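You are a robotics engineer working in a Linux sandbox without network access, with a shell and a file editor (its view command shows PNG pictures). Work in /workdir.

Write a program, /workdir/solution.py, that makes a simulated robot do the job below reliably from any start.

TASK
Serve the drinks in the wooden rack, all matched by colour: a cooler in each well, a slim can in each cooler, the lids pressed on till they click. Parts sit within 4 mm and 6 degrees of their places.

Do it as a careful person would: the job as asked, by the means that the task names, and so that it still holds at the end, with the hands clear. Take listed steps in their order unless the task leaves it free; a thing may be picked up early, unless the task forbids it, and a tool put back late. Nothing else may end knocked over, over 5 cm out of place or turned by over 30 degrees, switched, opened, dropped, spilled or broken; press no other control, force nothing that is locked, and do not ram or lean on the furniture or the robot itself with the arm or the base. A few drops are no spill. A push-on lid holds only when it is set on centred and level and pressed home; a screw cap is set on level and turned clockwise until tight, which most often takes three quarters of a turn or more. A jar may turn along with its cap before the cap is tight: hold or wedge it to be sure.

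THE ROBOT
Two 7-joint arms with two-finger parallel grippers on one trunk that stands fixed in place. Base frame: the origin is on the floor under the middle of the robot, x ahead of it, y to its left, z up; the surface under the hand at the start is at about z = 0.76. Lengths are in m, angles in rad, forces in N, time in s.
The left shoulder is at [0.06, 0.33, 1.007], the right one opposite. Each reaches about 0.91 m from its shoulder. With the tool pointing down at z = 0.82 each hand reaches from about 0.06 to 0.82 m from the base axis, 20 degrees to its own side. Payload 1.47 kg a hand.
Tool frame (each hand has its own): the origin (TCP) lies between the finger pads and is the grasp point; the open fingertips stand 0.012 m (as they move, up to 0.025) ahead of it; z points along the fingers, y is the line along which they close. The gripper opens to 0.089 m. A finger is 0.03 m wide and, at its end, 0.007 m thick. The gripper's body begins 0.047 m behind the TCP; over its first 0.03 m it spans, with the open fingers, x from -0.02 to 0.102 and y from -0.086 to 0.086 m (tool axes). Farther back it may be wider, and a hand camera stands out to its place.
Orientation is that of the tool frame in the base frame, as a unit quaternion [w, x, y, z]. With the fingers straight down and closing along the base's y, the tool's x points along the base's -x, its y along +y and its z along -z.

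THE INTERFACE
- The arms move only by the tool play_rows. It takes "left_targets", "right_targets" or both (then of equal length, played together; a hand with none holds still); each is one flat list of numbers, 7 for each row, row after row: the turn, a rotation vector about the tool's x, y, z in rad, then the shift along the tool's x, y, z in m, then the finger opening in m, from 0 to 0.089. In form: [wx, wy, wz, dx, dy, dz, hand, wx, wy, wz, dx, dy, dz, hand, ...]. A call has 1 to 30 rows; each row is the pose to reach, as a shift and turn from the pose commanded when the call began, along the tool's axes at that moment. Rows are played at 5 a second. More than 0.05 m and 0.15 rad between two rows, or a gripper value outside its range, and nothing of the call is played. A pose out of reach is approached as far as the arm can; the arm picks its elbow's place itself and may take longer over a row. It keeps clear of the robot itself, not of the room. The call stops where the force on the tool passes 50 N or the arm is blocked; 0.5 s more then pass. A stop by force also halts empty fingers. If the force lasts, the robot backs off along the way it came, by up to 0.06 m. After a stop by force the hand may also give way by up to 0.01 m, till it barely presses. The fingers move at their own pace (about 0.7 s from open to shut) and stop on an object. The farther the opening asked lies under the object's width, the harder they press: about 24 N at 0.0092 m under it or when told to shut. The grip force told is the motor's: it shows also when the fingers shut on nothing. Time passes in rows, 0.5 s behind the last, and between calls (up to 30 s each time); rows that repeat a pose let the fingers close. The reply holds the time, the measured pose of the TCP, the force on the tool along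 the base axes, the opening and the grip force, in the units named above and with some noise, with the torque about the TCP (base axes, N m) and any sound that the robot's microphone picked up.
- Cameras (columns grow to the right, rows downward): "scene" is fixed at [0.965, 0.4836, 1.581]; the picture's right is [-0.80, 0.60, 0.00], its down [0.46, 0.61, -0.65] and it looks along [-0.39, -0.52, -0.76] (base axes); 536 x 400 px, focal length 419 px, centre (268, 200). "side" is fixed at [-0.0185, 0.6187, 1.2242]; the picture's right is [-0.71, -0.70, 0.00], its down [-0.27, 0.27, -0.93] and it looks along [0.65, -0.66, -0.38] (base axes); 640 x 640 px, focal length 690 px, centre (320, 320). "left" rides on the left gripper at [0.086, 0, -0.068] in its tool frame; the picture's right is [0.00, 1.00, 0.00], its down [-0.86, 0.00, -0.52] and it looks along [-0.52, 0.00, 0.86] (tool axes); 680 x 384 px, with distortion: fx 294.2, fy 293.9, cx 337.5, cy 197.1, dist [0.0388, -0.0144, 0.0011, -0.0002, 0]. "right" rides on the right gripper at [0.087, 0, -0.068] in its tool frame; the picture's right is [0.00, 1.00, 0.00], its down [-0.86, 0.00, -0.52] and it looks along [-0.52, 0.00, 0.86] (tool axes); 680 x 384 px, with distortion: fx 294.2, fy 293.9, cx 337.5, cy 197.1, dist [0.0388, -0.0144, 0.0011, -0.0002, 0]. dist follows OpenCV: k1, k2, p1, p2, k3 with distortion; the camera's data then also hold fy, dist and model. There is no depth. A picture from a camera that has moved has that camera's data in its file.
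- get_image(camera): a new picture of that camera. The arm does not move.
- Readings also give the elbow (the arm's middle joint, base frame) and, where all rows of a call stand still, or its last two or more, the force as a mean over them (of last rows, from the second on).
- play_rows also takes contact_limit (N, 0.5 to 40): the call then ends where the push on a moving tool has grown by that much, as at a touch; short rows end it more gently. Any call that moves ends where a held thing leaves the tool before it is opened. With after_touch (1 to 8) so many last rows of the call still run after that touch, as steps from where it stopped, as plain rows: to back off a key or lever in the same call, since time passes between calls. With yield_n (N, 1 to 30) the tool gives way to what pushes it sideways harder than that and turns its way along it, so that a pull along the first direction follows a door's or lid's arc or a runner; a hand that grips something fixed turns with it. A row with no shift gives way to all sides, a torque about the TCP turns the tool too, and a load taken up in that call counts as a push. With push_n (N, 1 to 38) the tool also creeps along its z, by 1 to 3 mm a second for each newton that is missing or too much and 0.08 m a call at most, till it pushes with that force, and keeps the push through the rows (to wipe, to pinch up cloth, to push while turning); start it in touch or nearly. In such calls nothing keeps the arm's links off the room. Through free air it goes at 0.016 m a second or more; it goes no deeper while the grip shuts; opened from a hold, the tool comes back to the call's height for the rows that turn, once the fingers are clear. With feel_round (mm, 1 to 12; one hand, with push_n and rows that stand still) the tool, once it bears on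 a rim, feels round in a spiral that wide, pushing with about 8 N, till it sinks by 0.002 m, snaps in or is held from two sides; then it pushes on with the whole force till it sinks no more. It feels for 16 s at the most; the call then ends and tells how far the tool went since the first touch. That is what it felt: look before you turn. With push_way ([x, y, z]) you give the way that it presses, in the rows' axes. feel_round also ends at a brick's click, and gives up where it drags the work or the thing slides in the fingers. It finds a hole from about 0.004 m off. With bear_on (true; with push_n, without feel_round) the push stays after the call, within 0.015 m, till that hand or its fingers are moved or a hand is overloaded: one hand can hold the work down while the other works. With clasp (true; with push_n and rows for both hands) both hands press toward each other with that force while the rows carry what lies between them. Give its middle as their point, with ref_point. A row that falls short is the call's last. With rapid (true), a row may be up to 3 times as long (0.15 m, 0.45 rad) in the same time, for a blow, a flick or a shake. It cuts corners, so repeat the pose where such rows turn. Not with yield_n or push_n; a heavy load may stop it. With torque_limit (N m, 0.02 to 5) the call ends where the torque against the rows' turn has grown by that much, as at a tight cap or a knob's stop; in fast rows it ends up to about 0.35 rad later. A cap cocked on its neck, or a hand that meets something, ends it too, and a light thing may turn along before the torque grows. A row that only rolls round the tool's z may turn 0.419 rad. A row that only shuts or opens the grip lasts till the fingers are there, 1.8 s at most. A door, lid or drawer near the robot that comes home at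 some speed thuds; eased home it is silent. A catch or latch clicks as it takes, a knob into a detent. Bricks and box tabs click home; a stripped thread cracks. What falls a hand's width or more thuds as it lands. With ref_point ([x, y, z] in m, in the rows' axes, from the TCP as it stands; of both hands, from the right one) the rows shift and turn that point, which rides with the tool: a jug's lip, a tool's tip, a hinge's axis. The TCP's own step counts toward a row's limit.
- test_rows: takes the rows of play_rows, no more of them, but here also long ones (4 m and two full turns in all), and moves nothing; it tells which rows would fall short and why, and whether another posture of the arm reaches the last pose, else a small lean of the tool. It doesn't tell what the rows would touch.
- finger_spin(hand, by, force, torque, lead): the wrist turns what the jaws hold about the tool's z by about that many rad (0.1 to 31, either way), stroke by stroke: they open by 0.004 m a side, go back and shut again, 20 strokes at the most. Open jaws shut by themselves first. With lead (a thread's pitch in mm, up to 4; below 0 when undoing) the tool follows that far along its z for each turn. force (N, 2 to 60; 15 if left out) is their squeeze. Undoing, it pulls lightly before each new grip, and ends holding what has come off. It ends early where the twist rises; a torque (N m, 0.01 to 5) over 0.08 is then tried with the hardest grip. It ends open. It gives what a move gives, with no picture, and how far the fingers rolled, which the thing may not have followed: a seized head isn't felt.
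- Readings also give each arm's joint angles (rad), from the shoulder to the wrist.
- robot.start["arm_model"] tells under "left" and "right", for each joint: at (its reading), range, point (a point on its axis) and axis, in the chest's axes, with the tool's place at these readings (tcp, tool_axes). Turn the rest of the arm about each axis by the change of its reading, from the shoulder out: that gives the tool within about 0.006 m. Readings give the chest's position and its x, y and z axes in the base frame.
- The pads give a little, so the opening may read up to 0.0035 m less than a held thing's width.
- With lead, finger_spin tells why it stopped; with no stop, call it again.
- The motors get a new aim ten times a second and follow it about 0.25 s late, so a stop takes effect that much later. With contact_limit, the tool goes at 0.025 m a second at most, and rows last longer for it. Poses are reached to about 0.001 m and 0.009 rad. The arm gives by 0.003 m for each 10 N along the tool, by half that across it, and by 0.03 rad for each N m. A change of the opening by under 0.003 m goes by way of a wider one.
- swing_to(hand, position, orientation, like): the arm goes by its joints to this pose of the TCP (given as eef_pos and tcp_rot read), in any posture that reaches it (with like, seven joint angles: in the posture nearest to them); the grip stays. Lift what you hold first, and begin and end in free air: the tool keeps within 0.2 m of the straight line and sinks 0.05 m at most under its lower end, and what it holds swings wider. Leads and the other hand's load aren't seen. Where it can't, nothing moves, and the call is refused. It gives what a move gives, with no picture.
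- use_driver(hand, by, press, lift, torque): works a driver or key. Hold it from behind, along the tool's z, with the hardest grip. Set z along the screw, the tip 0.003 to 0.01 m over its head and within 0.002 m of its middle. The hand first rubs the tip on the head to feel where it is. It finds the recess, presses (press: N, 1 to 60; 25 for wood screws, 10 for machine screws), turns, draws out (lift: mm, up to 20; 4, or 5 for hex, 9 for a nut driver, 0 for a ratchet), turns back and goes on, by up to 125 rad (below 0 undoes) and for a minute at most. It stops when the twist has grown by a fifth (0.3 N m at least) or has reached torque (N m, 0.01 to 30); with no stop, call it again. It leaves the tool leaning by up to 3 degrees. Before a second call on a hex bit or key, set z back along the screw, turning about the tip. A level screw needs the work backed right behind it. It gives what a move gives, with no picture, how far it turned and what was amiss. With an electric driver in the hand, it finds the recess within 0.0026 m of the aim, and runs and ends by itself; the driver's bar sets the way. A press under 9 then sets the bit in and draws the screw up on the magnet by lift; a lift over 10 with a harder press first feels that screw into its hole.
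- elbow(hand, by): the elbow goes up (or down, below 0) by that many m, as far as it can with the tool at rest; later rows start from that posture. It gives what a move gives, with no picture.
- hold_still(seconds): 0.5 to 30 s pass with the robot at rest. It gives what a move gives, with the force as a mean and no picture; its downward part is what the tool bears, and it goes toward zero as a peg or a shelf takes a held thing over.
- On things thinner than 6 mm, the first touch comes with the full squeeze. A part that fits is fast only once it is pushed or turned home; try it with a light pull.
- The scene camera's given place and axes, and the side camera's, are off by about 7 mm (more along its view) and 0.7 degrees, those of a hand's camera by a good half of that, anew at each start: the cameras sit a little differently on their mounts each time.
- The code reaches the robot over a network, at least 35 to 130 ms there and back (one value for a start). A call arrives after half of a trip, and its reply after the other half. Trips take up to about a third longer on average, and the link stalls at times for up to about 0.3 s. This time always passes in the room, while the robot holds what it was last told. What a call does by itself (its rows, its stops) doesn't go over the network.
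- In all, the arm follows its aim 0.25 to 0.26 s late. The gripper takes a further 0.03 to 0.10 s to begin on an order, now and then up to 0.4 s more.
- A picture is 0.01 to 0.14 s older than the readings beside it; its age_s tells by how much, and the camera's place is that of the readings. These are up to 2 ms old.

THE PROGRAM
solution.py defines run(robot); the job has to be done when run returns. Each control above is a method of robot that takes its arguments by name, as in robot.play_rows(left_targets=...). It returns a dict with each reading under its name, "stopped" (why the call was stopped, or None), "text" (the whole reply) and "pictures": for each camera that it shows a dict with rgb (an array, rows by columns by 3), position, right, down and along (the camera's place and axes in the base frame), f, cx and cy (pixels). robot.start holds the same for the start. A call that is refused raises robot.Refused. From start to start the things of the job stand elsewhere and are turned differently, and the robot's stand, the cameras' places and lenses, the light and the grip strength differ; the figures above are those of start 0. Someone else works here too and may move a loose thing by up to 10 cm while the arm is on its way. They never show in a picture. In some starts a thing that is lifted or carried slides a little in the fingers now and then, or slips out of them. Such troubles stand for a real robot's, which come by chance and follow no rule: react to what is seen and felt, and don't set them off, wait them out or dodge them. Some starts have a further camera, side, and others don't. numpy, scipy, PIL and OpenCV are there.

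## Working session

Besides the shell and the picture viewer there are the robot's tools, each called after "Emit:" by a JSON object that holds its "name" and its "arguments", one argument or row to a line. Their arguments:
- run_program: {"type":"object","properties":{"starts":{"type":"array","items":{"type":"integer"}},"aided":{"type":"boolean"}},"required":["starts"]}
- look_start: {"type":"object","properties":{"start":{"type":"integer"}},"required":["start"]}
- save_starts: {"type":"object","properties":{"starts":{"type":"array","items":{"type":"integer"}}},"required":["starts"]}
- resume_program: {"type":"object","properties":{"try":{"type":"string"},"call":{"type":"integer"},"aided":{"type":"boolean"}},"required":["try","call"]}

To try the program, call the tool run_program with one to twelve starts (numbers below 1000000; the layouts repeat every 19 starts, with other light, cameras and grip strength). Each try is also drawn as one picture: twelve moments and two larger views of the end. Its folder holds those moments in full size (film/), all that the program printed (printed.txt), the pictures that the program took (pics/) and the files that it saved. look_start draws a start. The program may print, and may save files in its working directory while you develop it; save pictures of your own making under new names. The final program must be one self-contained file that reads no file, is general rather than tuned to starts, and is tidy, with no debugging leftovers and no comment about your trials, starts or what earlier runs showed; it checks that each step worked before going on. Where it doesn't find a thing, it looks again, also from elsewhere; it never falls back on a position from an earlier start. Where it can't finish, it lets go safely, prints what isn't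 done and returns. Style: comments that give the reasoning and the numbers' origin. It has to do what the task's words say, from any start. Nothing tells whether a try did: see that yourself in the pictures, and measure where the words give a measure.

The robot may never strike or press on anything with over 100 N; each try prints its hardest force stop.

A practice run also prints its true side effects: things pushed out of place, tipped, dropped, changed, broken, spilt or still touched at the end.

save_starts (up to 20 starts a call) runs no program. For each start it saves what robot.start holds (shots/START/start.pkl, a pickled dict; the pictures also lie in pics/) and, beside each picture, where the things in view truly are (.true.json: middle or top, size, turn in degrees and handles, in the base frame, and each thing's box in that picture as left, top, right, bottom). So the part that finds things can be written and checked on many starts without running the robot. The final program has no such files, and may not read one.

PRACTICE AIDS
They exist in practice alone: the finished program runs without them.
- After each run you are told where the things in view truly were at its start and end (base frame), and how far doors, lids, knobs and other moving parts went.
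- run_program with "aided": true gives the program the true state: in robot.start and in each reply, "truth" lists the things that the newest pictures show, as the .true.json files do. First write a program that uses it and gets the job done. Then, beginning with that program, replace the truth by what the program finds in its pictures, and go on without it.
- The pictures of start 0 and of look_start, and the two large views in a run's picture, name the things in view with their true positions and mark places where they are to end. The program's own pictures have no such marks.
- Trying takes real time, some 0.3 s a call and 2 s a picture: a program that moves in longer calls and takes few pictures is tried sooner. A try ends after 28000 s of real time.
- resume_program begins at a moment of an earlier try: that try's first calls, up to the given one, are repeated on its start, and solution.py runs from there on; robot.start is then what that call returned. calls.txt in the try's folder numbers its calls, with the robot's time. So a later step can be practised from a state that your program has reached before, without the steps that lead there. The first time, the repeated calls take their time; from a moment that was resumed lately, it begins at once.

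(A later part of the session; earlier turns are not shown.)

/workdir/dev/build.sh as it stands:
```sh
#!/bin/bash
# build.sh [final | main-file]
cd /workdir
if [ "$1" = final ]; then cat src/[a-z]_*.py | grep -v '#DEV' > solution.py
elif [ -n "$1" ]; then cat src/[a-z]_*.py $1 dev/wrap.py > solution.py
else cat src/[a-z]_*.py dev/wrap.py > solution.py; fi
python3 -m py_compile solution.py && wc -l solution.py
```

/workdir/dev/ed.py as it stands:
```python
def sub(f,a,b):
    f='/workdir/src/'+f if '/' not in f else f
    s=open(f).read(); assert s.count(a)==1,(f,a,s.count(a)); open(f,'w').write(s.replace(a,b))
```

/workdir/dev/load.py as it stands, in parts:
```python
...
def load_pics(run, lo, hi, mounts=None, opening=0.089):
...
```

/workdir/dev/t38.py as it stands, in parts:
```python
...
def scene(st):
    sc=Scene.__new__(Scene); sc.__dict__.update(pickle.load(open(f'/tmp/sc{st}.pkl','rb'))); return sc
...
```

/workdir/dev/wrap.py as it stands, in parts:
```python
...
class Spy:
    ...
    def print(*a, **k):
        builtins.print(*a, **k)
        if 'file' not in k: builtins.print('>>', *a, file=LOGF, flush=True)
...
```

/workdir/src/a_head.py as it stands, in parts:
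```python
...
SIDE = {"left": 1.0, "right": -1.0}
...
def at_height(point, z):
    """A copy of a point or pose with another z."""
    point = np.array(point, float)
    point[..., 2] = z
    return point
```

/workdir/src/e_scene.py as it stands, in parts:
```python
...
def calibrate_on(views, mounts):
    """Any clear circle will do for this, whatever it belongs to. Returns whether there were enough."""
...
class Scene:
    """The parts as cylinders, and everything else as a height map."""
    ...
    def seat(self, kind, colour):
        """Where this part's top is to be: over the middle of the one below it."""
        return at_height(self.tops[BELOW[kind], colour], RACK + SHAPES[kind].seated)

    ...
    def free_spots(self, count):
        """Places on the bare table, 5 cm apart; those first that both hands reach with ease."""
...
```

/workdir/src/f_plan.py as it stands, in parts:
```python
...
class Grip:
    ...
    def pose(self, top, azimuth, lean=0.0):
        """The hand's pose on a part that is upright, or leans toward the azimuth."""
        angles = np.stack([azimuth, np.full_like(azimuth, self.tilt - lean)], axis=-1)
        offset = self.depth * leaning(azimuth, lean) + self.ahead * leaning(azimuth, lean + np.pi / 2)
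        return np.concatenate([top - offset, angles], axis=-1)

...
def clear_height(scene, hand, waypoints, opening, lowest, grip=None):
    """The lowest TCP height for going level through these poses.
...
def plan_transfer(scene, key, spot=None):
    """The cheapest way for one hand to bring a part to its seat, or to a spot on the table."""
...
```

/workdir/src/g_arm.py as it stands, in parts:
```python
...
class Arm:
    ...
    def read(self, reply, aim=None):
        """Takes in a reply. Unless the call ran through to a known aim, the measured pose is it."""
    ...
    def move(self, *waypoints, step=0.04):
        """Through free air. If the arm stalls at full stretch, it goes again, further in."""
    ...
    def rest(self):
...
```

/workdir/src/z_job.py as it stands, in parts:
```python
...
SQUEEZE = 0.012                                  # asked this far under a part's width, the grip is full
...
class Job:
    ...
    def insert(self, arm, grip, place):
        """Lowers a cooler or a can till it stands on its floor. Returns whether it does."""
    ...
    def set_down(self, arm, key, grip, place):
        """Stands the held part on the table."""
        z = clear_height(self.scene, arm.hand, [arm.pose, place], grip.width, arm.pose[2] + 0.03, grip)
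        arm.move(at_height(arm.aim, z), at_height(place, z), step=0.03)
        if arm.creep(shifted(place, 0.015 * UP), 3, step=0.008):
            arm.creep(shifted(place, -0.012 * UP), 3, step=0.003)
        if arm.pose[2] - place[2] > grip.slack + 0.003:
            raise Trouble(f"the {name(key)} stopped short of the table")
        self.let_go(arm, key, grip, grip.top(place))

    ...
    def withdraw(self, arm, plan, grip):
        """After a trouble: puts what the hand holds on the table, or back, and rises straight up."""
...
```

View /workdir/runs/042_start509/film.png

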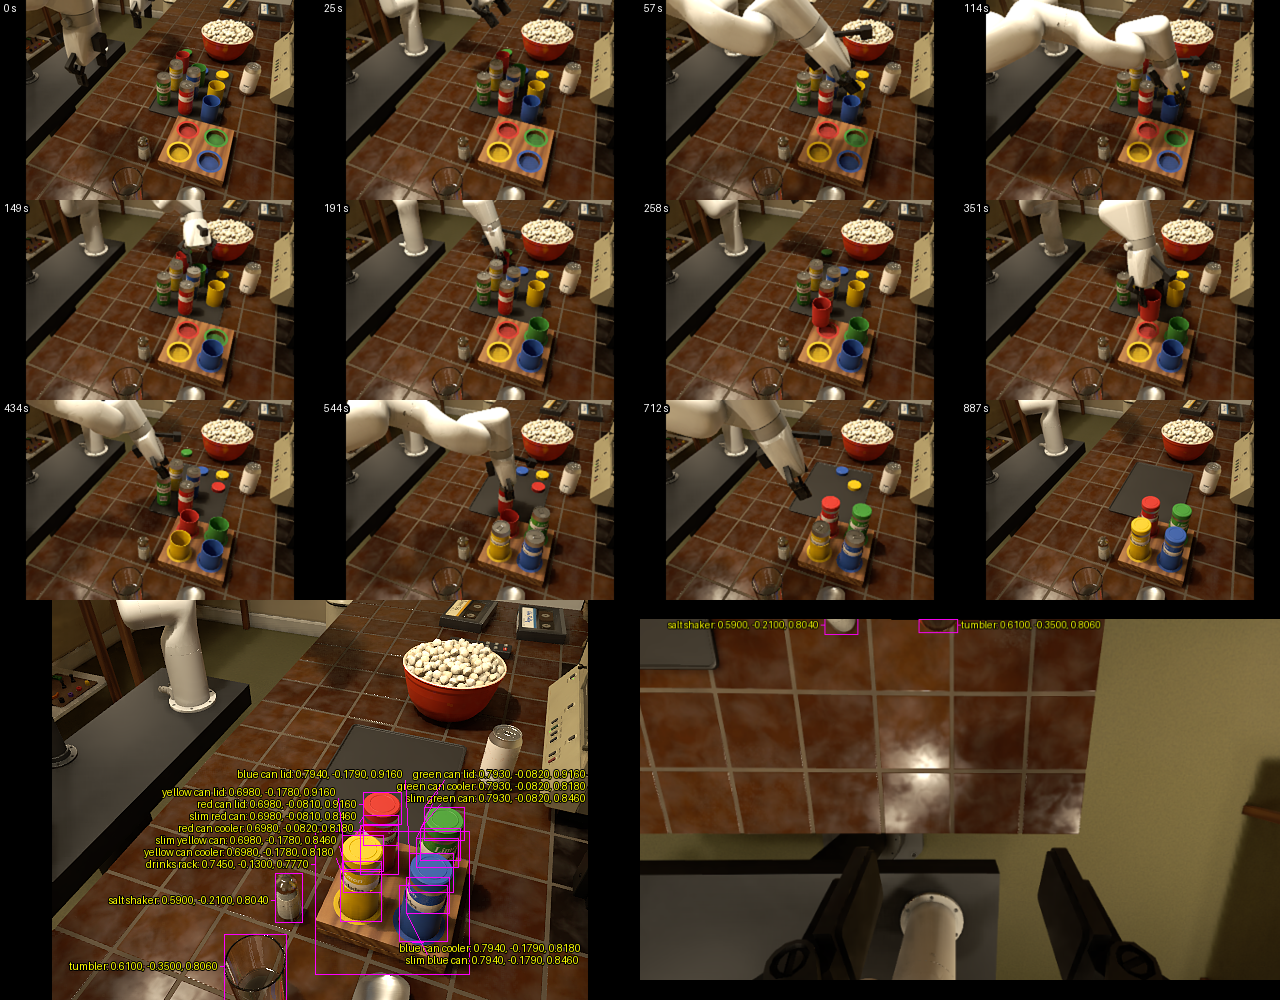

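```bash
cd /workdir; sed -n 84,116p runs/042_start509/calls.txt | tr '\n' ';'; echo; ls runs/042_start509/pics | grep png | sed -n 36,52p | tr '\n' ' '; cat > dev/m_state.py <<'EOF'


def run(robot):
    print(robot.start.get("text", ""))
    r2 = robot.get_image(camera="left")
    for t in r2["truth"]:
        if "red can cooler" in t["name"]: print({k: v for k, v in t.items() if k != "box"})
    m = robot.start.get("arm_model")
    if m: print([j["range"] for j in m["left"]["joints"]] if "joints" in m["left"] else m["left"])
EOF
bash dev/build.sh dev/m_state.py
```

```text
84 173.2 s play_rows;85 175.0 s play_rows;86 175.0 s get_image;87 181.3 s play_rows;88 181.4 s get_image;89 183.2 s play_rows;90 187.1 s play_rows;91 187.1 s get_image;92 189.8 s play_rows;93 189.9 s get_image;94 191.1 s play_rows;95 197.5 s play_rows;96 197.6 s get_image;97 198.7 s play_rows;98 199.5 s play_rows;99 201.1 s hold_still;100 201.9 s play_rows;101 202.6 s play_rows;102 204.2 s hold_still;103 205.0 s play_rows;104 205.7 s play_rows;105 207.3 s hold_still;106 208.1 s play_rows;107 208.9 s play_rows;108 210.5 s hold_still;109 216.7 s play_rows;110 218.8 s play_rows;111 219.7 s play_rows;112 224.4 s play_rows;113 229.8 s play_rows;114 232.3 s swing_to;115 233.7 s play_rows;116 233.7 s get_image;
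093_left.png 097_left.png 105_left.png 108_left.png 111_left.png 113_left.png 117_left.png 140_left.png 142_left.png 144_left.png 146_left.png 149_left.png 151_left.png 153_left.png 155_left.png 157_left.png 160_left.png 1572 solution.py
```

Emit:
{"name": "resume_program", "arguments": {
  "try": "042_start509",
  "call": 98,
  "aided": true
}}

```text
start 509: the program ran to its end; ended at 200 s after 1 calls; force stops 0; side effects: drinks red cooler is still touched; picture: runs/043_start509/film.png
truly, at the start (base frame, m): drinks rack middle [0.745, -0.13, 0.777], turned -90.0 degrees; red can cooler middle [0.563, 0.278, 0.809], turned 117.0 degrees; slim red can middle [0.655, 0.025, 0.832], turned -110.0 degrees; yellow can cooler middle [0.747, 0.115, 0.809], turned -90.0 degrees; slim yellow can middle [0.578, 0.141, 0.832], turned -171.0 degrees; green can cooler middle [0.655, 0.205, 0.809], turned -90.0 degrees; slim green can middle [0.562, 0.043, 0.832], turned 18.0 degrees; blue can cooler middle [0.747, 0.025, 0.809], turned -90.0 degrees; slim blue can middle [0.655, 0.115, 0.832], turned -68.0 degrees; red can lid middle [0.747, 0.205, 0.773], turned -90.0 degrees; yellow can lid middle [0.747, 0.295, 0.773], turned -90.0 degrees; green can lid middle [0.541, 0.43, 0.768], turned 113.0 degrees; blue can lid middle [0.655, 0.295, 0.773], turned -90.0 degrees; salt shaker middle [0.59, -0.21, 0.804], turned -90.0 degrees; tumbler middle [0.61, -0.35, 0.806], turned -90.0 degrees; serving tray middle [0.655, 0.16, 0.764], turned -90.0 degrees
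truly, at the end (base frame, m): drinks rack middle [0.745, -0.13, 0.777], turned -90.0 degrees; red can cooler middle [0.662, -0.059, 0.988], turned 68.0 degrees; slim red can middle [0.655, 0.025, 0.832], turned -110.0 degrees; yellow can cooler middle [0.747, 0.115, 0.809], turned -90.0 degrees; slim yellow can middle [0.578, 0.141, 0.832], turned -171.0 degrees; green can cooler middle [0.793, -0.082, 0.818], turned -77.0 degrees; slim green can middle [0.562, 0.043, 0.832], turned 18.0 degrees; blue can cooler middle [0.794, -0.178, 0.818], turned -121.0 degrees; slim blue can middle [0.655, 0.115, 0.832], turned -68.0 degrees; red can lid middle [0.747, 0.205, 0.773], turned -90.0 degrees; yellow can lid middle [0.747, 0.295, 0.773], turned -90.0 degrees; green can lid middle [0.541, 0.43, 0.768], turned 113.0 degrees; blue can lid middle [0.655, 0.295, 0.773], turned -90.0 degrees; salt shaker middle [0.59, -0.21, 0.804], turned -90.0 degrees; serving tray middle [0.655, 0.16, 0.764], turned -90.0 degrees; tumbler middle [0.61, -0.35, 0.806], turned -90.0 degrees
truly, parts that move: orange can ring pull turns from 0 (shut) to 100 (open) degrees: -0 at the start, -0 to -0 on the way, -0 at the end; tracking knob turns from -90 (shut) to 90 (open) degrees: -0 at the start, -0 to -0 on the way, -0 at the end; cassette slot flap turns from 0 (shut) to 90 (open) degrees: -0 at the start, -0 to -0 on the way, -0 at the end; sound switch slides from 0 (shut) to 7 (open) mm: 0 at the start, 0 to 0 on the way, 0 at the end; repeat switch slides from 0 (shut) to 7 (open) mm: 0 at the start, 0 to 0 on the way, 0 at the end
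time_s: 199.5
left_eef_pos: [0.6618, -0.059, 1.0201]
left_tcp_rot: [0.05, 0.945, -0.277, 0.166]
left_force: [-0.5, 0.6, -0.1]
left_moment: [0.0, 0.03, -0.01]
left_grip_width: 0.0595
left_finger_force: 26.6
left_joint angles: [3.058, -1.126, -1.58, 1.091, -1.323, 1.45, 0.466]
left_elbow: [0.328, 0.3016, 1.13]
left hand out of reach, approached as far as the arm can: row 1 (row 1: joint 1 at its end (1 is at the shoulder); short by 0.011 m and 0.0 rad)
right_eef_pos: [0.3597, -0.38, 1.1394]
right_tcp_rot: [0.0, 0.989, 0.001, 0.149]
right_force: [0.2, -0.5, -0.4]
right_moment: [-0.01, 0.0, 0.01]
right_grip_width: 0.0752
right_finger_force: 0.2
right_joint angles: [0.168, -0.838, -0.211, 2.293, -0.161, 1.374, 0.007]
right_elbow: [-0.1158, -0.3682, 1.2412]
left joints allow a turn about the tool's z of: [3.491, -2.618]
chest position: [0.0, -0.0, 1.007]
chest axes: [[1.0, 0.0, 0.0], [0.0, 1.0, 0.0], [0.0, 0.0, 1.0]]
{'name': 'red can cooler', 'centre': [0.662, -0.059, 0.988], 'size': [0.061, 0.061, 0.088], 'yaw': 68.0, 'tilt': 0, 'foot_top_z': [0.943, 1.032]}
{'at': [0.66689, -0.34889, -0.27716, 2.215, -0.09826, 1.26467, -2.70648], 'range': [[-3.05433, 3.05433], [-2.02458, 2.05949], [-3.05433, 3.05433], [-0.05236, 3.15905], [-3.05433, 3.05433], [-1.65806, 3.10669], [-3.05433, 3.05433]], 'point': [[0.06, 0.33, 0.0], [0.06, 0.33, 0.0], [-0.0187, 0.392, 0.2753], [0.0275, 0.3739, 0.2926], [0.3479, 0.2333, 0.2629], [0.3479, 0.2333, 0.2629], [0.4168, 0.2012, 0.1659]], 'axis': [[0.0, 0.0, -1.0], [0.6185, 0.7858, 0.0], [0.2686, -0.2114, -0.9398], [0.3929, 0.9148, -0.0935], [-0.8645, 0.4021, 0.3015], [0.4217, 0.9067, 0.0], [0.0001, 0.0, 1.0]], 'slides': [False, False, False, False, False, False, False], 'tcp': [0.4168, 0.2012, 0.0161], 'tool_axes': [[-1.0, 0.0003, 0.0001], [0.0003, 1.0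, 0.0], [-0.0001, 0.0, -1.0]]}
```

```bash
cd /workdir; cp dev/final_039.py solution.py
```

```text
(no output)
```

```bash
cd /workdir; cat > dev/t40.py <<'EOF'
import glob,re,numpy as np
n=0;tr=0;hits=[]
for f in sorted(glob.glob('runs/0*/log.txt')):
    if int(f.split('/')[1][:3])<16: continue
    L=open(f).read().split('\n'); prev={}; n+=1; shown=False
    tr+=sum(l.startswith('pick') for l in L)
    rows=[]
    for l in L:
        m=re.match(r'(\d+) ([LR]) (\d+) t\d+ \[(.*?)\] (az\S+ t\S+) F \[.*?\] g(\S+) e(\S+) q\[(.*?)\]',l)
        if m: rows.append((m[1],m[2],m[4],m[5],m[6],m[7],np.array(m[8].split(),float)))
    for h in 'LR':
        R=[r for r in rows if r[1]==h]; last=-9
        for i,r in enumerate(R):
            if abs(r[6][[0,2]]).max()>1.9:
                if i-last>1:
                    print(f)
                    for x in R[max(i-2,0):i+2]: print('   ',*x)
                last=i
print(n,tr)
EOF
python3 dev/t40.py | cut -c1-150 | tail -70
```

```text
    108 L 666.3 198.8 974.4 az-81 t42.0 70.8/0 1.25 [ 1.   1.3 -1.9]
    110 L 669.7 179.  974.1 az-81 t42.0 74.6/0 1.25 [ 1.   1.3 -1.9]
    111 L 669.7 179.  893.  az-81 t42.0 74.6/0 1.23 [ 1.1  1.2 -2. ]
    113 L 668.8 178.9 840.1 az-81 t42.0 74.6/0 1.21 [ 1.2  1.1 -2.1]
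runs/020_start302/log.txt
    73 L  498.4  249.1 1120.5 az-36 t28.6 71.3/0 1.29 [ 0.   0.9 -0.5]
    75 L  359.5  381.1 1138.7 az0 t17.1 71.3/0 1.24 [-0.2  1.4  0. ]
    77 L 667.5 190.1 972.4 az-97 t41.9 71.3/0 1.20 [ 1.2  1.7 -2.1]
    79 L 664.4 172.2 973.  az-97 t42.0 75.2/0 1.20 [ 1.2  1.7 -2.1]
runs/020_start303/log.txt
    98 L  551.7   52.9 1121.6 az-30 t28.4 70.7/0 1.31 [ 0.   0.8 -0. ]
    100 L  359.9  379.6 1139.4 az-0 t17.2 70.7/0 1.24 [-0.1  1.4 -0. ]
    102 L 658.6 186.2 973.9 az-105 t41.9 70.7/0 1.19 [ 1.1  1.8 -2.1]
    104 L 654.4 167.2 974.  az-105 t41.9 74.7/0 1.20 [ 1.1  1.7 -2.1]
runs/020_start304/log.txt
    119 L 731.5 123.8 974.3 az-100 t42.2 75.3/0 1.11 [ 1.3  1.7 -1.8]
    120 L 732.9 123.  892.9 az-100 t42.3 75.3/0 1.10 [ 1.3  1.6 -1.9]
    122 L 732.9 123.3 841.1 az-100 t42.3 75.3/0 1.08 [ 1.3  1.6 -2. ]
    124 L 732.9 123.4 841.1 az-100 t42.3 59.4/26 1.08 [ 1.3  1.6 -2. ]
runs/029_start305/log.txt
    368 L  550.7   63.2 1062.3 az15 t25.0 52.8/26 1.30 [ 0.4  0.   0.3  1.8 -0.4  1.   1.1]
    369 L  415.2    4.5 1063.2 az-42 t72.0 52.2/27 1.27 [-0.5 -0.6  0.9  2.7 -0.7 -0.8  0.9]
    370 L 415.4   4.5 873.2 az-42 t72.0 52.2/27 1.16 [-1.5 -0.9  2.2  2.7 -0.1 -1.4  0.8]
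    371 L 415.9   3.7 863.  az-42 t72.1 52.2/27 1.15 [-1.5 -1.   2.2  2.7 -0.  -1.4  0.8]
runs/029_start305/log.txt
    147 R  653.6  -13.8 1058.8 az20 t31.3 88.5/0 1.26 [-0.2  0.4  0.9  1.6 -0.6  0.8  0.5]
    149 R  574.7  -56.2 1046.8 az75 t20.0 88.5/0 1.26 [-0.7  0.5  1.4  1.7 -0.3  1.1 -0.6]
    151 R  529.5 -148.2 1074.4 az15 t35.0 88.5/0 1.29 [-2.   0.4  2.4  2.3 -0.6  0.7  0.6]
    153 R  428.   -20.8 1067.2 az35 t30.9 88.5/0 1.29 [-1.8  0.4  2.6  2.3 -0.5  0.7  0.5]
runs/029_start305/log.txt
    323 R  515.6 -282.1 1076.2 az-25 t31.1 88.5/0 1.20 [-1.1 -1.   1.   2.3  0.8  1.   0. ]
    325 R  632.1 -306.9 1068.5 az10 t31.0 88.5/0 1.29 [-1.5 -0.4  1.4  2.   0.7  0.8 -0.6]
    327 R  767.  -214.6 1029.3 az-20 t45.0 88.5/0 1.17 [-2.  -0.9  1.8  1.6  0.8  0.6  0.2]
    329 R  644.8 -181.2 1062.4 az25 t24.8 88.5/0 1.28 [-1.7 -0.4  1.8  1.8  0.6  0.9 -0.6]
runs/029_start305/log.txt
    327 R  767.  -214.6 1029.3 az-20 t45.0 88.5/0 1.17 [-2.  -0.9  1.8  1.6  0.8  0.6  0.2]
    329 R  644.8 -181.2 1062.4 az25 t24.8 88.5/0 1.28 [-1.7 -0.4  1.8  1.8  0.6  0.9 -0.6]
    331 R  758.1  -67.9 1032.5 az20 t40.0 88.5/0 1.21 [-2.1 -0.7  2.1  1.4  1.   0.7 -0.5]
    333 R  652.6  -13.  1057.3 az20 t31.2 88.5/0 1.24 [-1.7 -0.6  1.9  1.6  0.8  0.8 -0.3]
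runs/029_start305/log.txt
    331 R  758.1  -67.9 1032.5 az20 t40.0 88.5/0 1.21 [-2.1 -0.7  2.1  1.4  1.   0.7 -0.5]
    333 R  652.6  -13.  1057.3 az20 t31.2 88.5/0 1.24 [-1.7 -0.6  1.9  1.6  0.8  0.8 -0.3]
    335 R  575.9  -56.5 1047.4 az75 t20.0 88.5/0 1.28 [-1.9 -0.3  2.1  1.6  0.6  1.2 -1.2]
    337 R  529.2 -148.  1074.6 az15 t34.8 88.5/0 1.29 [-2.1  0.4  2.5  2.3 -0.5  0.6  0.5]
runs/030_start304/log.txt
    118 R  612.9  -93.8 1096.4 az20 t30.9 88.8/0 1.29 [-1.   0.2  1.5  1.8 -0.3  0.8  0.3]
    120 R  535.1 -135.6 1086.2 az75 t19.8 88.8/0 1.25 [-1.2  0.6  1.8  1.8 -0.4  1.2 -0.6]
    122 R  488.4 -228.4 1114.3 az15 t35.0 88.8/0 1.25 [-2.1  0.7  2.5  2.4 -0.7  0.9  0.5]
    124 R  388.7 -101.6 1107.6 az35 t31.3 88.8/0 1.25 [-1.9  0.8  2.7  2.4 -0.5  0.9  0.4]
runs/030_start304/log.txt
    257 R  643.4  -52.9 1076.4 az20 t31.1 88.8/0 1.28 [-0.5  0.3  1.1  1.7 -0.5  0.8  0.4]
    259 R  564.6  -96.8 1066.2 az75 t19.9 88.8/0 1.26 [-0.9  0.5  1.5  1.7 -0.3  1.1 -0.7]
    261 R  519.4 -188.2 1095.6 az15 t34.9 88.8/0 1.28 [-2.   0.6  2.5  2.3 -0.6  0.7  0.5]
    263 R  417.6  -62.3 1086.4 az35 t30.8 88.8/0 1.28 [-1.9  0.6  2.6  2.4 -0.5  0.8  0.4]
runs/036_start300/log.txt
    495 R  697.3 -245.6 1091.5 az-20 t45.0 89.0/0 1.24 [-1.7 -0.7  1.6  1.8  0.5  0.5  0.2]
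    497 R  575.4 -211.2 1121.7 az25 t25.3 89.0/0 1.30 [-0.9 -0.3  1.   1.9  0.5  1.  -0.5]
    499 R  688.8  -98.1 1093.4 az20 t40.1 89.0/0 1.27 [-1.8 -0.4  2.   1.7  0.6  0.6 -0.4]
    501 R  583.8  -43.4 1117.  az20 t31.1 89.0/0 1.29 [-1.1 -0.2  1.5  1.8  0.3  0.8 -0. ]
runs/036_start300/log.txt
    561 R  407.3 -242.4 1082.7 az70 t14.9 89.0/0 1.28 [-0.4 -0.6  0.4  2.2  0.4  1.4 -1.4]
    563 R  360.1 -379.7 1139.7 az-0 t17.1 89.0/0 1.23 [-0.8 -0.9  0.3  2.3  0.4  1.5 -0.6]
    618 R 655.5 -99.1 993.5 az21 t28.4 89.0/0 1.26 [-1.9 -0.4  2.1  1.8  0.6  0.6 -0.4]
    620 R  359.8 -380.7 1139.6 az0 t17.1 89.0/0 1.24 [-0.8 -0.9  0.3  2.3  0.4  1.4 -0.5]
runs/037_start406/log.txt
    124 L  675.7 -231.   955.9 az-57 t45.6 70.1/0 1.10 [ 0.2  1.1  1.   1.  -0.9  0.5  0. ]
    125 L  676.2 -229.4  993.8 az-57 t45.6 70.1/0 1.11 [ 0.2  1.1  1.   1.  -0.9  0.6  0. ]
    127 L  360.5  381.8 1137.7 az-0 t17.1 70.1/0 1.18 [-2.1  1.1  2.6  2.2 -0.7  1.7  0.5]
    128 L  360.4  380.2 1139.8 az-0 t17.2 70.1/0 1.24 [-0.1 -0.8 -0.1  2.3 -0.   1.4 -0.1]
31 151
```

```bash
cd /workdir; grep -n "def free_spots" -A26 src/e_scene.py; grep -n "def clearance" -A24 src/e_scene.py; cat dev/ed.py; cat dev/f.sh; cat dev/g.sh
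```

```text
288:    def free_spots(self, count):
289-        """Places on the bare table, 5 cm apart; those first that both hands reach with ease."""
290-        spots = at_height(self.grid[::2, ::2][self.bare_radius[::2, ::2] > 0.04], TABLE)
291-        room = self.clearance(spots + 0.01 * UP)
292-        # 0.55 m from the shoulder is the middle of the range in which a hand can lean freely.
293-        strain = np.max([np.abs(apart(spots, shoulder(hand)) - 0.55) for hand in SIDE], axis=0)
294-        chosen = []
295-        for spot in spots[room > 0.06][np.argsort((strain - 0.8 * np.minimum(room, 0.12))[room > 0.06])]:
296-            if len(chosen) < count and all(apart(spot, other) > 0.05 for other in chosen):
297-                chosen.append(spot)
298-        return chosen
281:    def clearance(self, points, skip=()):
282-        """The distance from each point to the nearest thing."""
283-        cells = np.rint((points - np.append(AREA[0], TABLE)) / CELL).astype(int)
284-        inside = np.clip(cells, 0, np.array(self.distances.shape) - 1)
285-        gap = self.distances[inside[..., 0], inside[..., 1], inside[..., 2]] + CELL * norm(cells - inside)
286-        return np.min([gap] + [self.distance(key, points) for key in self.tops if key not in skip], axis=0)
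287-
288-    def free_spots(self, count):
289-        """Places on the bare table, 5 cm apart; those first that both hands reach with ease."""
290-        spots = at_height(self.grid[::2, ::2][self.bare_radius[::2, ::2] > 0.04], TABLE)
291-        room = self.clearance(spots + 0.01 * UP)
292-        # 0.55 m from the shoulder is the middle of the range in which a hand can lean freely.
293-        strain = np.max([np.abs(apart(spots, shoulder(hand)) - 0.55) for hand in SIDE], axis=0)
294-        chosen = []
295-        for spot in spots[room > 0.06][np.argsort((strain - 0.8 * np.minimum(room, 0.12))[room > 0.06])]:
296-            if len(chosen) < count and all(apart(spot, other) > 0.05 for other in chosen):
297-                chosen.append(spot)
298-        return chosen
def sub(f,a,b):
    f='/workdir/src/'+f if '/' not in f else f
    s=open(f).read(); assert s.count(a)==1,(f,a,s.count(a)); open(f,'w').write(s.replace(a,b))
#!/bin/bash
sed -e 's/ e[01]\.[0-9]* q\[[^]]*\]//' -e 's/  */ /g' -e "s/{'contact_limit': \([0-9.]*\)}/lim\1/" -e "s/, 'push_way': \[[^]]*\]//" -e 's/np.float64//g' -e 's/array//g' -e "s/[()']//g" /workdir/runs/$1/log.txt | grep -v "^ e "
#!/bin/bash
sed -e 's/ e[01]\.[0-9]* q/ q/' -e 's/  */ /g' -e "s/{'contact_limit': \([0-9.]*\)}/lim\1/" -e "s/, 'push_way': \[[^]]*\]//" -e 's/np.float64//g' -e 's/array//g' -e "s/[()']//g" -e 's/out of reach, approached as far as the arm can/OOR/' /workdir/runs/$1/log.txt | grep -v "^ e "
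```

```bash
cd /workdir/dev; python3 - <<'EOF'
from ed import sub
sub('z_job.py','''        z = clear_height(self.scene, arm.hand, [arm.pose, place], grip.width, arm.pose[2] + 0.03, grip)
        arm.move(at_height(arm.aim, z), at_height(place, z), step=0.03)
''','''        # A hand that is high already rises no further: a joint at its end may bar that.
        lowest = max(arm.aim[2], place[2] + 0.03)
        z = clear_height(self.scene, arm.hand, [arm.aim, place], grip.width, lowest, grip)
        arm.move(at_height(arm.aim, z), at_height(place, z), step=0.03)
''')
EOF
cat > m_stop.py <<'EOF'


_pending = Job.pending
def pending(self):
    keys = _pending(self)
    if keys and keys[0][0] != "cooler": raise SystemError("coolers done")
    return keys
Job.pending = pending
EOF
cd ..; bash dev/build.sh dev/m_stop.py
```

```text
1573 solution.py
```

Emit:
{"name": "resume_program", "arguments": {
  "try": "042_start509",
  "call": 1,
  "aided": true
}}

```text
start 509: the program ran to its end; ended at 249 s after 120 calls; force stops 0; side effects: none; picture: runs/044_start509/film.png
truly, at the start (base frame, m): drinks rack middle [0.745, -0.13, 0.777], turned -90.0 degrees; red can cooler middle [0.563, 0.278, 0.809], turned 117.0 degrees; slim red can middle [0.655, 0.025, 0.832], turned -110.0 degrees; yellow can cooler middle [0.747, 0.115, 0.809], turned -90.0 degrees; slim yellow can middle [0.578, 0.141, 0.832], turned -171.0 degrees; green can cooler middle [0.655, 0.205, 0.809], turned -90.0 degrees; slim green can middle [0.562, 0.043, 0.832], turned 18.0 degrees; blue can cooler middle [0.747, 0.025, 0.809], turned -90.0 degrees; slim blue can middle [0.655, 0.115, 0.832], turned -68.0 degrees; red can lid middle [0.747, 0.205, 0.773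], turned -90.0 degrees; yellow can lid middle [0.747, 0.295, 0.773], turned -90.0 degrees; green can lid middle [0.541, 0.43, 0.768], turned 113.0 degrees; blue can lid middle [0.655, 0.295, 0.773], turned -90.0 degrees; salt shaker middle [0.59, -0.21, 0.804], turned -90.0 degrees; tumbler middle [0.61, -0.35, 0.806], turned -90.0 degrees; serving tray middle [0.655, 0.16, 0.764], turned -90.0 degrees
truly, at the end (base frame, m): drinks rack middle [0.745, -0.13, 0.777], turned -90.0 degrees; red can cooler middle [0.698, -0.082, 0.818], turned 113.0 degrees; slim red can middle [0.655, 0.025, 0.832], turned -110.0 degrees; yellow can cooler middle [0.698, -0.178, 0.818], turned -89.0 degrees; slim yellow can middle [0.578, 0.141, 0.832], turned -171.0 degrees; green can cooler middle [0.794, -0.083, 0.818], turned -78.0 degrees; slim green can middle [0.562, 0.043, 0.832], turned 18.0 degrees; blue can cooler middle [0.793, -0.178, 0.818], turned -121.0 degrees; slim blue can middle [0.655, 0.115, 0.832], turned -68.0 degrees; red can lid middle [0.747, 0.205, 0.773], turned -90.0 degrees; yellow can lid middle [0.747, 0.295, 0.773], turned -90.0 degrees; green can lid middle [0.541, 0.43, 0.768], turned 113.0 degrees; blue can lid middle [0.655, 0.295, 0.773], turned -90.0 degrees; salt shaker middle [0.59, -0.21, 0.804], turned -90.0 degrees; tumbler middle [0.61, -0.35, 0.806], turned -90.0 degrees; popcorn scoop middle [0.78, -0.37, 0.781], turned -82.0 degrees
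truly, parts that move: orange can ring pull turns from 0 (shut) to 100 (open) degrees: -0 at the start, -0 to -0 on the way, -0 at the end; tracking knob turns from -90 (shut) to 90 (open) degrees: -0 at the start, -0 to -0 on the way, -0 at the end; cassette slot flap turns from 0 (shut) to 90 (open) degrees: -0 at the start, -0 to -0 on the way, -0 at the end; sound switch slides from 0 (shut) to 7 (open) mm: 0 at the start, 0 to 0 on the way, 0 at the end; repeat switch slides from 0 (shut) to 7 (open) mm: 0 at the start, 0 to 0 on the way, 0 at the end
Traceback (most recent call last):
  File "solution.py", line 1566, in run
    try: _run(SPY)
         ~~~~^^^^^
  File "solution.py", line 1492, in run
    job.serve()
    ~~~~~~~~~^^
  File "solution.py", line 1468, in serve
    keys = self.pending()
  File "solution.py", line 1504, in pending
    if keys and keys[0][0] != "cooler": raise SystemError("coolers done")
                                        ^^^^^^^^^^^^^^^^^^^^^^^^^^^^^^^^^
SystemError: coolers done
```

```bash
cd /workdir; cp dev/final_039.py solution.py; R=$(ls runs | tail -1); echo $R; bash dev/g.sh $R | sed -n '/^pick/,$p' | grep -v " pic " | sed 's/ F \[[^]]*\]//; s/\[[a-z]* cooler rel.*//' | cut -c1-170 | sed -n 25,75p
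```

```text
044_start509
77 L 1 t154 [655.5 205.9 841.3] az-57 t41.8 g60.2/28 q[ 0.3 0.5 -0.3 2. 1.3 0.7 -2. ] 
78 L 23 t159 [ 717.2 -8.2 1020.3] az-44 t41.8 g60.2/28 q[ 0.7 0.5 -0.4 1.5 0.8 0.5 -0.8] 
measure well, green moved, [-0. , 0.1], err, [nan, nan], size 0.8 sup 1.00
80 L 8 t162 [ 792.9 -81.9 1021.3] az-44 t41.8 g60.2/27 q[ 0.6 1. -0.4 0.7 0.7 0.8 -0.5] 
81 L 19 t168 [793.7 -82. 873.9] az-44 t41.8 g60.2/28 q[ 0.6 1.1 -0.3 0.9 0.8 0.5 -0.7] lim4 
82 L 8 t170 [793.3 -82.1 850.4] az-45 t41.8 g60.2/27 q[ 0.6 1.2 -0.2 0.9 0.8 0.5 -0.8] lim10 
inserted [ 0.2 -0.4 0.4 -5.7 0. ]
83 L 1 t172 [793.2 -82. 850.3] az-45 t41.8 g75.0/0 q[ 0.6 1.2 -0.2 0.9 0.8 0.5 -0.8] 
84 L 10 t174 [793.5 -81.4 894.7] az-45 t41.8 g75.0/0 q[ 0.6 1.1 -0.3 0.9 0.8 0.6 -0.7] lim8 
85 L 6 t176 [778.9 -68.1 974.1] az-45 t41.8 g75.0/0 q[ 0.6 0.9 -0.3 1. 0.7 0.6 -0.7] 
measure cooler, green moved, [ 0.2, -0.6], err, [-0.8, 0.7], size -0.3 sup 0.63
pick cooler, red left tilt 20 cost 1.0 True
87 L 21 t183 [512.5 306. 973.9] az-29 t20.1 g75.0/0 q[ 0.7 -0.3 -0.6 2.4 -0. 0.7 -0.4] 
measure cooler, red moved, [-0.1, 0.2], err, [-0.3, 0.3], size -0.0 sup 1.00
89 L 6 t185 [563.1 278.2 974.1] az-29 t20.1 g75.0/0 q[ 0.7 -0.1 -0.7 2.2 0.1 0.7 -0.5] 
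90 L 11 t189 [562.5 278.8 892.6] az-29 t20.1 g75.0/0 q[ 0.7 0.1 -0.7 2.3 0.4 0.5 -0.7] lim5 
92 L 7 t192 [562.5 279.1 841.3] az-29 t20.1 g75.0/0 q[ 0.7 0.2 -0.6 2.3 0.7 0.4 -1. ] lim5 
94 L 1 t192 [562.4 278.6 841.2] az-29 t20.1 g60.4/28 q[ 0.7 0.2 -0.6 2.3 0.7 0.4 -1. ] 
95 L 28 t199 [ 648.8 -49.7 1019.6] az-33 t19.9 g60.4/28 q[ 0.9 0.6 -0.4 1.3 0.3 1. -0.1] 
measure well, red moved, [0.1, 0.1], err, [nan, nan], size 1.1 sup 1.00
97 L 5 t201 [ 696.6 -81.3 1019.6] az-33 t20.0 g60.4/28 q[ 0.7 0.9 -0.4 0.7 0.3 1.2 -0.1] 
98 L 19 t207 [697. -81.1 873.9] az-33 t20.1 g60.4/28 q[ 0.8 0.9 -0.4 1.1 0.4 0.8 -0.2] lim4 
99 L 8 t209 [697.3 -81.6 850.2] az-33 t20.1 g60.4/28 q[ 0.8 0.9 -0.4 1.1 0.4 0.8 -0.2] lim10 
inserted [ 0.6 -0.2 0.4 -4.9 0.2]
100 L 1 t211 [697.3 -81.5 850.1] az-33 t20.1 g75.3/0 q[ 0.8 0.9 -0.4 1.1 0.4 0.8 -0.2] 
101 L 10 t213 [697.2 -81.5 894.5] az-33 t20.1 g75.5/0 q[ 0.8 0.9 -0.4 1.1 0.4 0.9 -0.2] lim8 
102 L 8 t215 [649.1 -49.8 973.9] az-33 t20.1 g75.5/0 q[ 0.9 0.6 -0.4 1.4 0.3 0.9 -0.2] 
measure cooler, red moved, [ 0.5, -0.7], err, [-0.4, -0.3], size 0.2 sup 0.70
pick cooler, yellow left tilt 28 cost 6.1 True
104 L 11 t219 [712.1 143.6 974. ] az-40 t27.8 g75.3/0 q[ 0.5 0.4 -0.3 1.6 0.5 0.7 -0.8] 
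measure cooler, yellow moved, [-0. , -0.2], err, [-0.2, -0.2], size 0.2 sup 1.00
106 L 5 t221 [746.6 115.4 974.3] az-40 t28.3 g75.5/0 q[ 0.5 0.6 -0.3 1.4 0.5 0.8 -0.7] 
107 L 11 t225 [746.4 114.4 892.6] az-40 t28.3 g75.1/0 q[ 0.5 0.7 -0.3 1.5 0.6 0.6 -0.8] lim5 
109 L 5 t227 [747. 115.4 858.2] az-40 t28.3 g75.9/0 q[ 0.5 0.7 -0.2 1.5 0.7 0.6 -0.9] lim5 
111 L 1 t228 [746.8 115. 858.2] az-40 t28.3 g59.6/26 q[ 0.5 0.7 -0.2 1.5 0.7 0.6 -0.9] 
112 L 25 t234 [ 644.8 -135.6 1022.5] az-39 t28.2 g59.6/26 q[ 0.9 0.7 -0.4 1.2 0.3 0.9 -0.2] 
measure well, yellow moved, [0.4, 0.1], err, [nan, nan], size 2.9 sup 1.00
114 L 6 t236 [ 683.1 -166. 1022.5] az-39 t28.2 g59.6/26 q[ 0.8 1. -0.4 0.6 0.3 1.1 -0.1] 
115 L 17 t242 [ 697.6 -177.5 891.2] az-39 t28.2 g59.6/26 q[ 0.8 1.1 -0.3 0.8 0.4 0.8 -0.1] lim4 
116 L 8 t244 [ 697.8 -177.5 867.2] az-39 t28.3 g59.6/26 q[ 0.8 1.1 -0.3 0.8 0.4 0.7 -0.1] lim10 
inserted [ 0.4 0.2 0.2 -3.2 0.5]
117 L 1 t245 [ 697.7 -177.4 867.1] az-39 t28.3 g74.9/0 q[ 0.8 1.1 -0.3 0.8 0.4 0.7 -0.1] 
118 L 7 t247 [ 698.6 -177.6 894.3] az-39 t28.3 g74.9/0 q[ 0.8 1.1 -0.3 0.8 0.3 0.8 -0.1] lim8 
119 L 7 t249 [ 662.3 -150.1 974.5] az-39 t28.3 g74.9/0 q[ 0.9 0.8 -0.3 1.1 0.3 0.8 -0.1] 
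measure cooler, yellow moved, [-0.4, 0.3], err, [-0.9, 0.5], size 0.1 sup 0.82
>> Traceback most recent call last:
 File "solution.py", line 1566, in run
 try: _runSPY
 ~~~~^^^^^
 File "solution.py", line 1492, in run
 job.serve
```

```bash
cd /workdir; cmp solution.py dev/final_039.py && echo same; cat dev/load.py; cat dev/m_drop.py | head -40; sed -n 1,60p dev/t38.py
```

```text
same
import pickle, glob, sys, time, numpy as np
np.set_printoptions(precision=2, suppress=True, linewidth=200)
exec(''.join(open(f).read() for f in sorted(glob.glob('/workdir/src/[a-y]_*.py'))),globals())
HANDS=tuple(SIDE)
def load(f,mounts=None):
    L=pickle.load(open(f,'rb')); mounts=mounts or {h:np.zeros(6) for h in HANDS}; views=[]; T={}
    for tag,cam,r,st in L:
        if cam in HANDS:
            w,x,y,z=st[cam+'_tcp_rot'];R=Rotation.from_quat([x,y,z,w]).as_matrix(); v=View(r['pictures'][cam],mounts[cam],np.array(st[cam+'_eef_pos']),R,st[cam+'_grip_width']); v.rgb=r['pictures'][cam]['rgb']; v.R=R; v.tcp=np.array(st[cam+'_eef_pos']); v.full=r.get('truth'); v.tag=tag; v.hand=cam; v.truth=truth(r); v.st=st; views.append(v)
        for k,p in truth(r).items(): T.setdefault(k,p)
    return views,mounts,T
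def truth(r):
    T={}
    for t in r.get('truth',[]):
        if 'foot_top_z' not in t: continue
        n=t['name'].split();p=np.r_[t['centre'][:2],t['foot_top_z'][1]]
        if n[0]=='slim': T['can',n[1]]=p
        elif n[-1] in('cooler','lid'): T[n[-1],n[0]]=p
        elif n[-1]=='rack':
            Rz=turn([0,0,np.radians(t['yaw']+90)])
            for c,o in dict(red=(-1,1),green=(1,1),blue=(1,-1),yellow=(-1,-1)).items(): T['well',c]=p+Rz@np.r_[o,0]*0.048
    return T
import json, os
def load_pics(run, lo, hi, mounts=None, opening=0.089):
    mounts=mounts or {h:np.zeros(6) for h in HANDS}; views=[]
    for f in sorted(glob.glob(f'/workdir/runs/{run}/pics/*.png')):
        n,cam=os.path.basename(f)[:-4].split('_')
        if lo<=int(n)<=hi and cam in HANDS:
            j=json.load(open(f[:-3]+'json')); j['rgb']=cv2.imread(f)[...,::-1].copy()
            A=np.array([j['right'],j['down'],j['along']]); R=Rotation.from_matrix(A.T@CAMERA_AXES).as_matrix()
            v=View(j,mounts[cam],np.array(j['position'])-R@CAMERA,R,opening); v.rgb=j['rgb']; v.tag=n; v.hand=cam; views.append(v)
    return views,mounts


RNG = np.random.default_rng()
class Dropped(Exception): pass
def drop_move(arm, waypoints, step, width):
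    poses = pulled_in(arm.hand, eased([arm.aim, *waypoints], step))
    k = RNG.integers(3, min(len(poses) - 1, 26))
    rows = [[*turn_between(arm.aim_axes, tool_rotation(p)), *(p[:3] - arm.aim[:3]) @ arm.aim_axes, arm.opening if i < k - 1 else width + 0.01] for i, p in enumerate(poses[:k + 2])]
    arm.opening = width + 0.01
    arm.read(arm.call("play_rows", **{f"{arm.hand}_targets": np.ravel(rows).tolist()}))
    return k, len(poses), poses[k]

def run(robot):
    job = Job(robot)
    for arm in job.arms.values():
        arm.unwind()
    job.survey()
    count = collections.Counter(); seat = job.seat; spoiled = set()
    def dropping(arm, key, grip, place):
        count[key] += 1
        if count[key] > 1: return seat(arm, key, grip, place)
        move = arm.move
        def fake(*w, step=0.04):
            raise Dropped(*drop_move(arm, w, step, grip.width))
        arm.move = fake
        try: seat(arm, key, grip, place)
        finally: del arm.move
    job.seat = dropping
    for _ in range(30):
        keys = job.pending()
        if not keys: break
        try:
            plan = choose_transfer(job.scene, keys); before = dict(job.scene.tops)
            job.transfer(plan)
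        except Dropped as d:
            arm = job.arms[plan.hand]; arm.move(at_height(arm.aim, 1.12)); 
            arm.move(np.array([*(arm.aim[:2] - 0.08 * level(arm.aim[3])[:2]), 1.12, arm.aim[3], 0.5])); arm.look(); arm.rest()
            arm.call("get_image", camera="scene")
            k, n, p = d.args; out = []
            for key, t in SPY.T.items():
import sys; sys.path.insert(0,'/workdir/dev')
from load import *
import load
def scene(st):
    sc=Scene.__new__(Scene); sc.__dict__.update(pickle.load(open(f'/tmp/sc{st}.pkl','rb'))); return sc
def stage(sc,kind):
    for k in BELOW:
        if k==kind: break
        for c in COLOURS: sc.tops[k,c]=sc.seat(k,c)
    return sc
def pickable(sc,key):
    return any(np.isfinite(best_stance(sc,h,g,sc.tops[key],0.04)[0]) for g in grips(key[0],False) for h in SIDE)
if __name__=='__main__':
  tot=collections.Counter(); bad=collections.Counter()
  for st in map(int,sys.argv[1:]):
    for kind in ["lid"]:
        for c in COLOURS:
            sc=stage(scene(st),kind); key=(kind,c); top=sc.tops[key]; rest=sc.without(key); fails=[]
            # neighbours can be taken away first
            lone=copy.copy(sc); lone.tops={k:v for k,v in sc.tops.items() if sc.in_rack(v)}
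            for d in (0.035,0.06):
                for a in range(0,360,30):
                    p=top+d*level(np.radians(a))
                    if rest.clearance(at_height(p,TABLE+0.012)[None])[0]<SHAPES[kind].radius: continue
                    lone.tops[key]=p; tot[key]+=1
                    if not pickable(lone,key): bad[key]+=1; fails.append('%.0f,%.0f'%tuple(p[:2]*1000))
            if fails: print(st,key,top[:2]*1000,fails,flush=True)
  print({k:(bad[k],tot[k]) for k in tot if bad[k]},sum(bad.values()),sum(tot.values()))
```

```bash
cd /workdir; cat > dev/t41.py <<'EOF'
import sys; sys.path.insert(0,'/workdir/dev')
from load import *
views,mounts=load_pics('042_start509',1,62)
print(len(views),[v.tag for v in views])
views=views[2:26] if views[0].tag=='000' else views[:24]
print(calibrate_on(views,list(mounts.values())))
sc=Scene(views); print(len(sc.tops))
for c in ('blue','green'): sc.tops['cooler',c]=sc.seat('cooler',c)
plan=plan_transfer(sc,('cooler','red')); print(plan)
print(sc.free_spots(6))
d={k:v for k,v in sc.__dict__.items()}
print({k:type(v).__name__ for k,v in d.items()})
import zlib,base64
blob=base64.b85encode(zlib.compress(pickle.dumps((d,mounts)),9)); print(len(blob))
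open('/workdir/dev/m_stall.py','w').write('''


BLOB = %r
def run(robot):
    import zlib, base64, pickle
    d, mounts = pickle.loads(zlib.decompress(base64.b85decode(BLOB)))
    job = Job(robot)
    job.scene = Scene.__new__(Scene); job.scene.__dict__.update(d)
    for h in SIDE: job.arms[h].mount[:] = mounts[h]
    job.calibrated = True; job.surveys = 1
    plan = plan_transfer(job.scene, ("cooler", "red"))
    del job.scene.tops[plan.key]
    arm = job.arms["left"]; arm.opening = 0.061 - SQUEEZE
    job.withdraw(arm, plan, plan.grip)
    arm.rest()
''' % blob)
EOF
python3 dev/t41.py && bash dev/build.sh dev/m_stall.py
```

```text
24 ['005', '007', '010', '012', '015', '017', '019', '022', '024', '027', '029', '032', '036', '038', '040', '043', '045', '048', '050', '052', '055', '057', '060', '062']
True
16
Transfer(key=('cooler', 'red'), hand='left', grip=Grip(kind='cooler', tilt=np.float64(0.3490658503988659), ahead=0, depth=0.012, cost=0.0625), pick=array([0.56, 0.28, 0.84, 0.29, 0.35]), place=array([ 0.7 , -0.08,  0.85, -0.57,  0.35]), to_seat=True, cost=np.float64(1.0369203107005283))
[array([ 0.49, -0.08,  0.76]), array([0.47, 0.  , 0.76]), array([0.42, 0.  , 0.76]), array([ 0.45, -0.05,  0.76]), array([ 0.48, -0.13,  0.76]), array([0.47, 0.05, 0.76])]
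{'tops': 'dict', 'fallen': 'dict', 'grid': 'ndarray', 'bare_radius': 'ndarray', 'clutter': 'ndarray', 'distances': 'ndarray'}
4702093
1581 solution.py
```

Emit:
{"name": "resume_program", "arguments": {
  "try": "042_start509",
  "call": 98,
  "aided": true
}}

```text
start 509: the program ran to its end; ended at 231 s after 13 calls; force stops 0; side effects: none; picture: runs/045_start509/film.png
truly, at the start (base frame, m): drinks rack middle [0.745, -0.13, 0.777], turned -90.0 degrees; red can cooler middle [0.563, 0.278, 0.809], turned 117.0 degrees; slim red can middle [0.655, 0.025, 0.832], turned -110.0 degrees; yellow can cooler middle [0.747, 0.115, 0.809], turned -90.0 degrees; slim yellow can middle [0.578, 0.141, 0.832], turned -171.0 degrees; green can cooler middle [0.655, 0.205, 0.809], turned -90.0 degrees; slim green can middle [0.562, 0.043, 0.832], turned 18.0 degrees; blue can cooler middle [0.747, 0.025, 0.809], turned -90.0 degrees; slim blue can middle [0.655, 0.115, 0.832], turned -68.0 degrees; red can lid middle [0.747, 0.205, 0.773], turned -90.0 degrees; yellow can lid middle [0.747, 0.295, 0.773], turned -90.0 degrees; green can lid middle [0.541, 0.43, 0.768], turned 113.0 degrees; blue can lid middle [0.655, 0.295, 0.773], turned -90.0 degrees; salt shaker middle [0.59, -0.21, 0.804], turned -90.0 degrees; tumbler middle [0.61, -0.35, 0.806], turned -90.0 degrees; serving tray middle [0.655, 0.16, 0.764], turned -90.0 degrees
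truly, at the end (base frame, m): drinks rack middle [0.745, -0.13, 0.777], turned -90.0 degrees; red can cooler middle [0.491, -0.08, 0.804], turned 80.0 degrees; slim red can middle [0.655, 0.025, 0.832], turned -110.0 degrees; yellow can cooler middle [0.747, 0.115, 0.809], turned -90.0 degrees; slim yellow can middle [0.578, 0.141, 0.832], turned -171.0 degrees; green can cooler middle [0.793, -0.082, 0.818], turned -77.0 degrees; slim green can middle [0.562, 0.043, 0.832], turned 18.0 degrees; blue can cooler middle [0.794, -0.178, 0.818], turned -121.0 degrees; slim blue can middle [0.655, 0.115, 0.832], turned -68.0 degrees; red can lid middle [0.747, 0.205, 0.773], turned -90.0 degrees; yellow can lid middle [0.747, 0.295, 0.773], turned -90.0 degrees; green can lid middle [0.541, 0.43, 0.768], turned 113.0 degrees; blue can lid middle [0.655, 0.295, 0.773], turned -90.0 degrees; tumbler middle [0.61, -0.35, 0.806], turned -90.0 degrees; salt shaker middle [0.59, -0.21, 0.804], turned -90.0 degrees
```

```bash
cd /workdir; cp dev/final_039.py solution.py; R=$(ls runs | tail -1); echo $R; bash dev/g.sh $R | grep -v " pic " | sed 's/ F \[[^]]*\]//' | cut -c1-260 | head -40
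```

```text
045_start509
1 R 0 t203 [ 359.7 -380. 1139.4] az0 t17.1 g75.2/0 q[ 0.2 -0.8 -0.2 2.3 -0.2 1.4 0. ] {seconds: 1.0} RACK [ 745. -130.] -90.0
2 L 12 t206 [ 489.9 -79.1 1019.6] az-21 t19.8 g59.5/26 q[ 2.8 -1. -1.4 1.7 -1.2 1.4 1.1] [red cooler rel [ 0.1 0.1 11.4] tilt 0]
3 L 22 t213 [490.2 -80.8 851.3] az-21 t20.1 g59.5/26 q[ 2.8 -1.1 -1.7 1.9 -1.5 1.2 1.3] lim3 [red cooler rel [ 0.8 0.1 11.7] tilt 0]
4 L 10 t215 [491.1 -80.5 836.6] az-21 t20.1 g59.5/26 q[ 2.8 -1.1 -1.7 1.9 -1.5 1.2 1.3] lim3 TOUCH [red cooler rel [ 0.7 0.8 11.4] tilt 0]
5 L 1 t216 [491.1 -80.5 836.6] az-21 t20.1 g74.4/0 q[ 2.8 -1.1 -1.7 1.9 -1.5 1.2 1.3] [red cooler rel [-0.3 0.4 11.4] tilt 0]
6 L 9 t218 [490.5 -80.1 880.4] az-21 t20.5 g74.4/0 q[ 2.8 -1.1 -1.6 1.9 -1.5 1.2 1.2] lim8 [red cooler rel [ 0.4 0.3 -32.4] tilt 0]
7 L 9 t221 [435.6 -57.9 973.5] az-21 t20.0 g74.4/0 q[ 2.7 -1. -1.4 2. -1.3 1.4 1.2] 
measure cooler, red moved, [0.7, 0.5], err, [-0.3, 0.5], size -0.8 sup 0.96
9 R 0 t222 [ 359.7 -379.8 1139.4] az0 t17.1 g75.2/0 q[ 0.2 -0.8 -0.2 2.3 -0.2 1.4 0. ] {seconds: 1.0} 
10 L 1 t223 [435.7 -58. 973.6] az-21 t20.0 g74.4/0 q[ 2.7 -1. -1.4 2. -1.3 1.4 1.2] 
11 L 1 t224 [435.7 -57.7 974.5] az-21 t20.0 g74.4/0 q[ 2.7 -1. -1.4 2. -1.3 1.4 1.2] lim8 
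12 L 21 t229 [ 360.5 379.6 1139.2] az-0 t17.4 g74.4/0 q[ 1.6 -1.4 -0.5 2.2 -1. 2.1 0.9] 
13 L 0 t231 [ 360. 380.3 1139.9] az-0 t16.9 g74.4/0 q[-0.1 -0.8 -0.1 2.3 -0. 1.4 -0.1] 
real time 45 cpu 2
```

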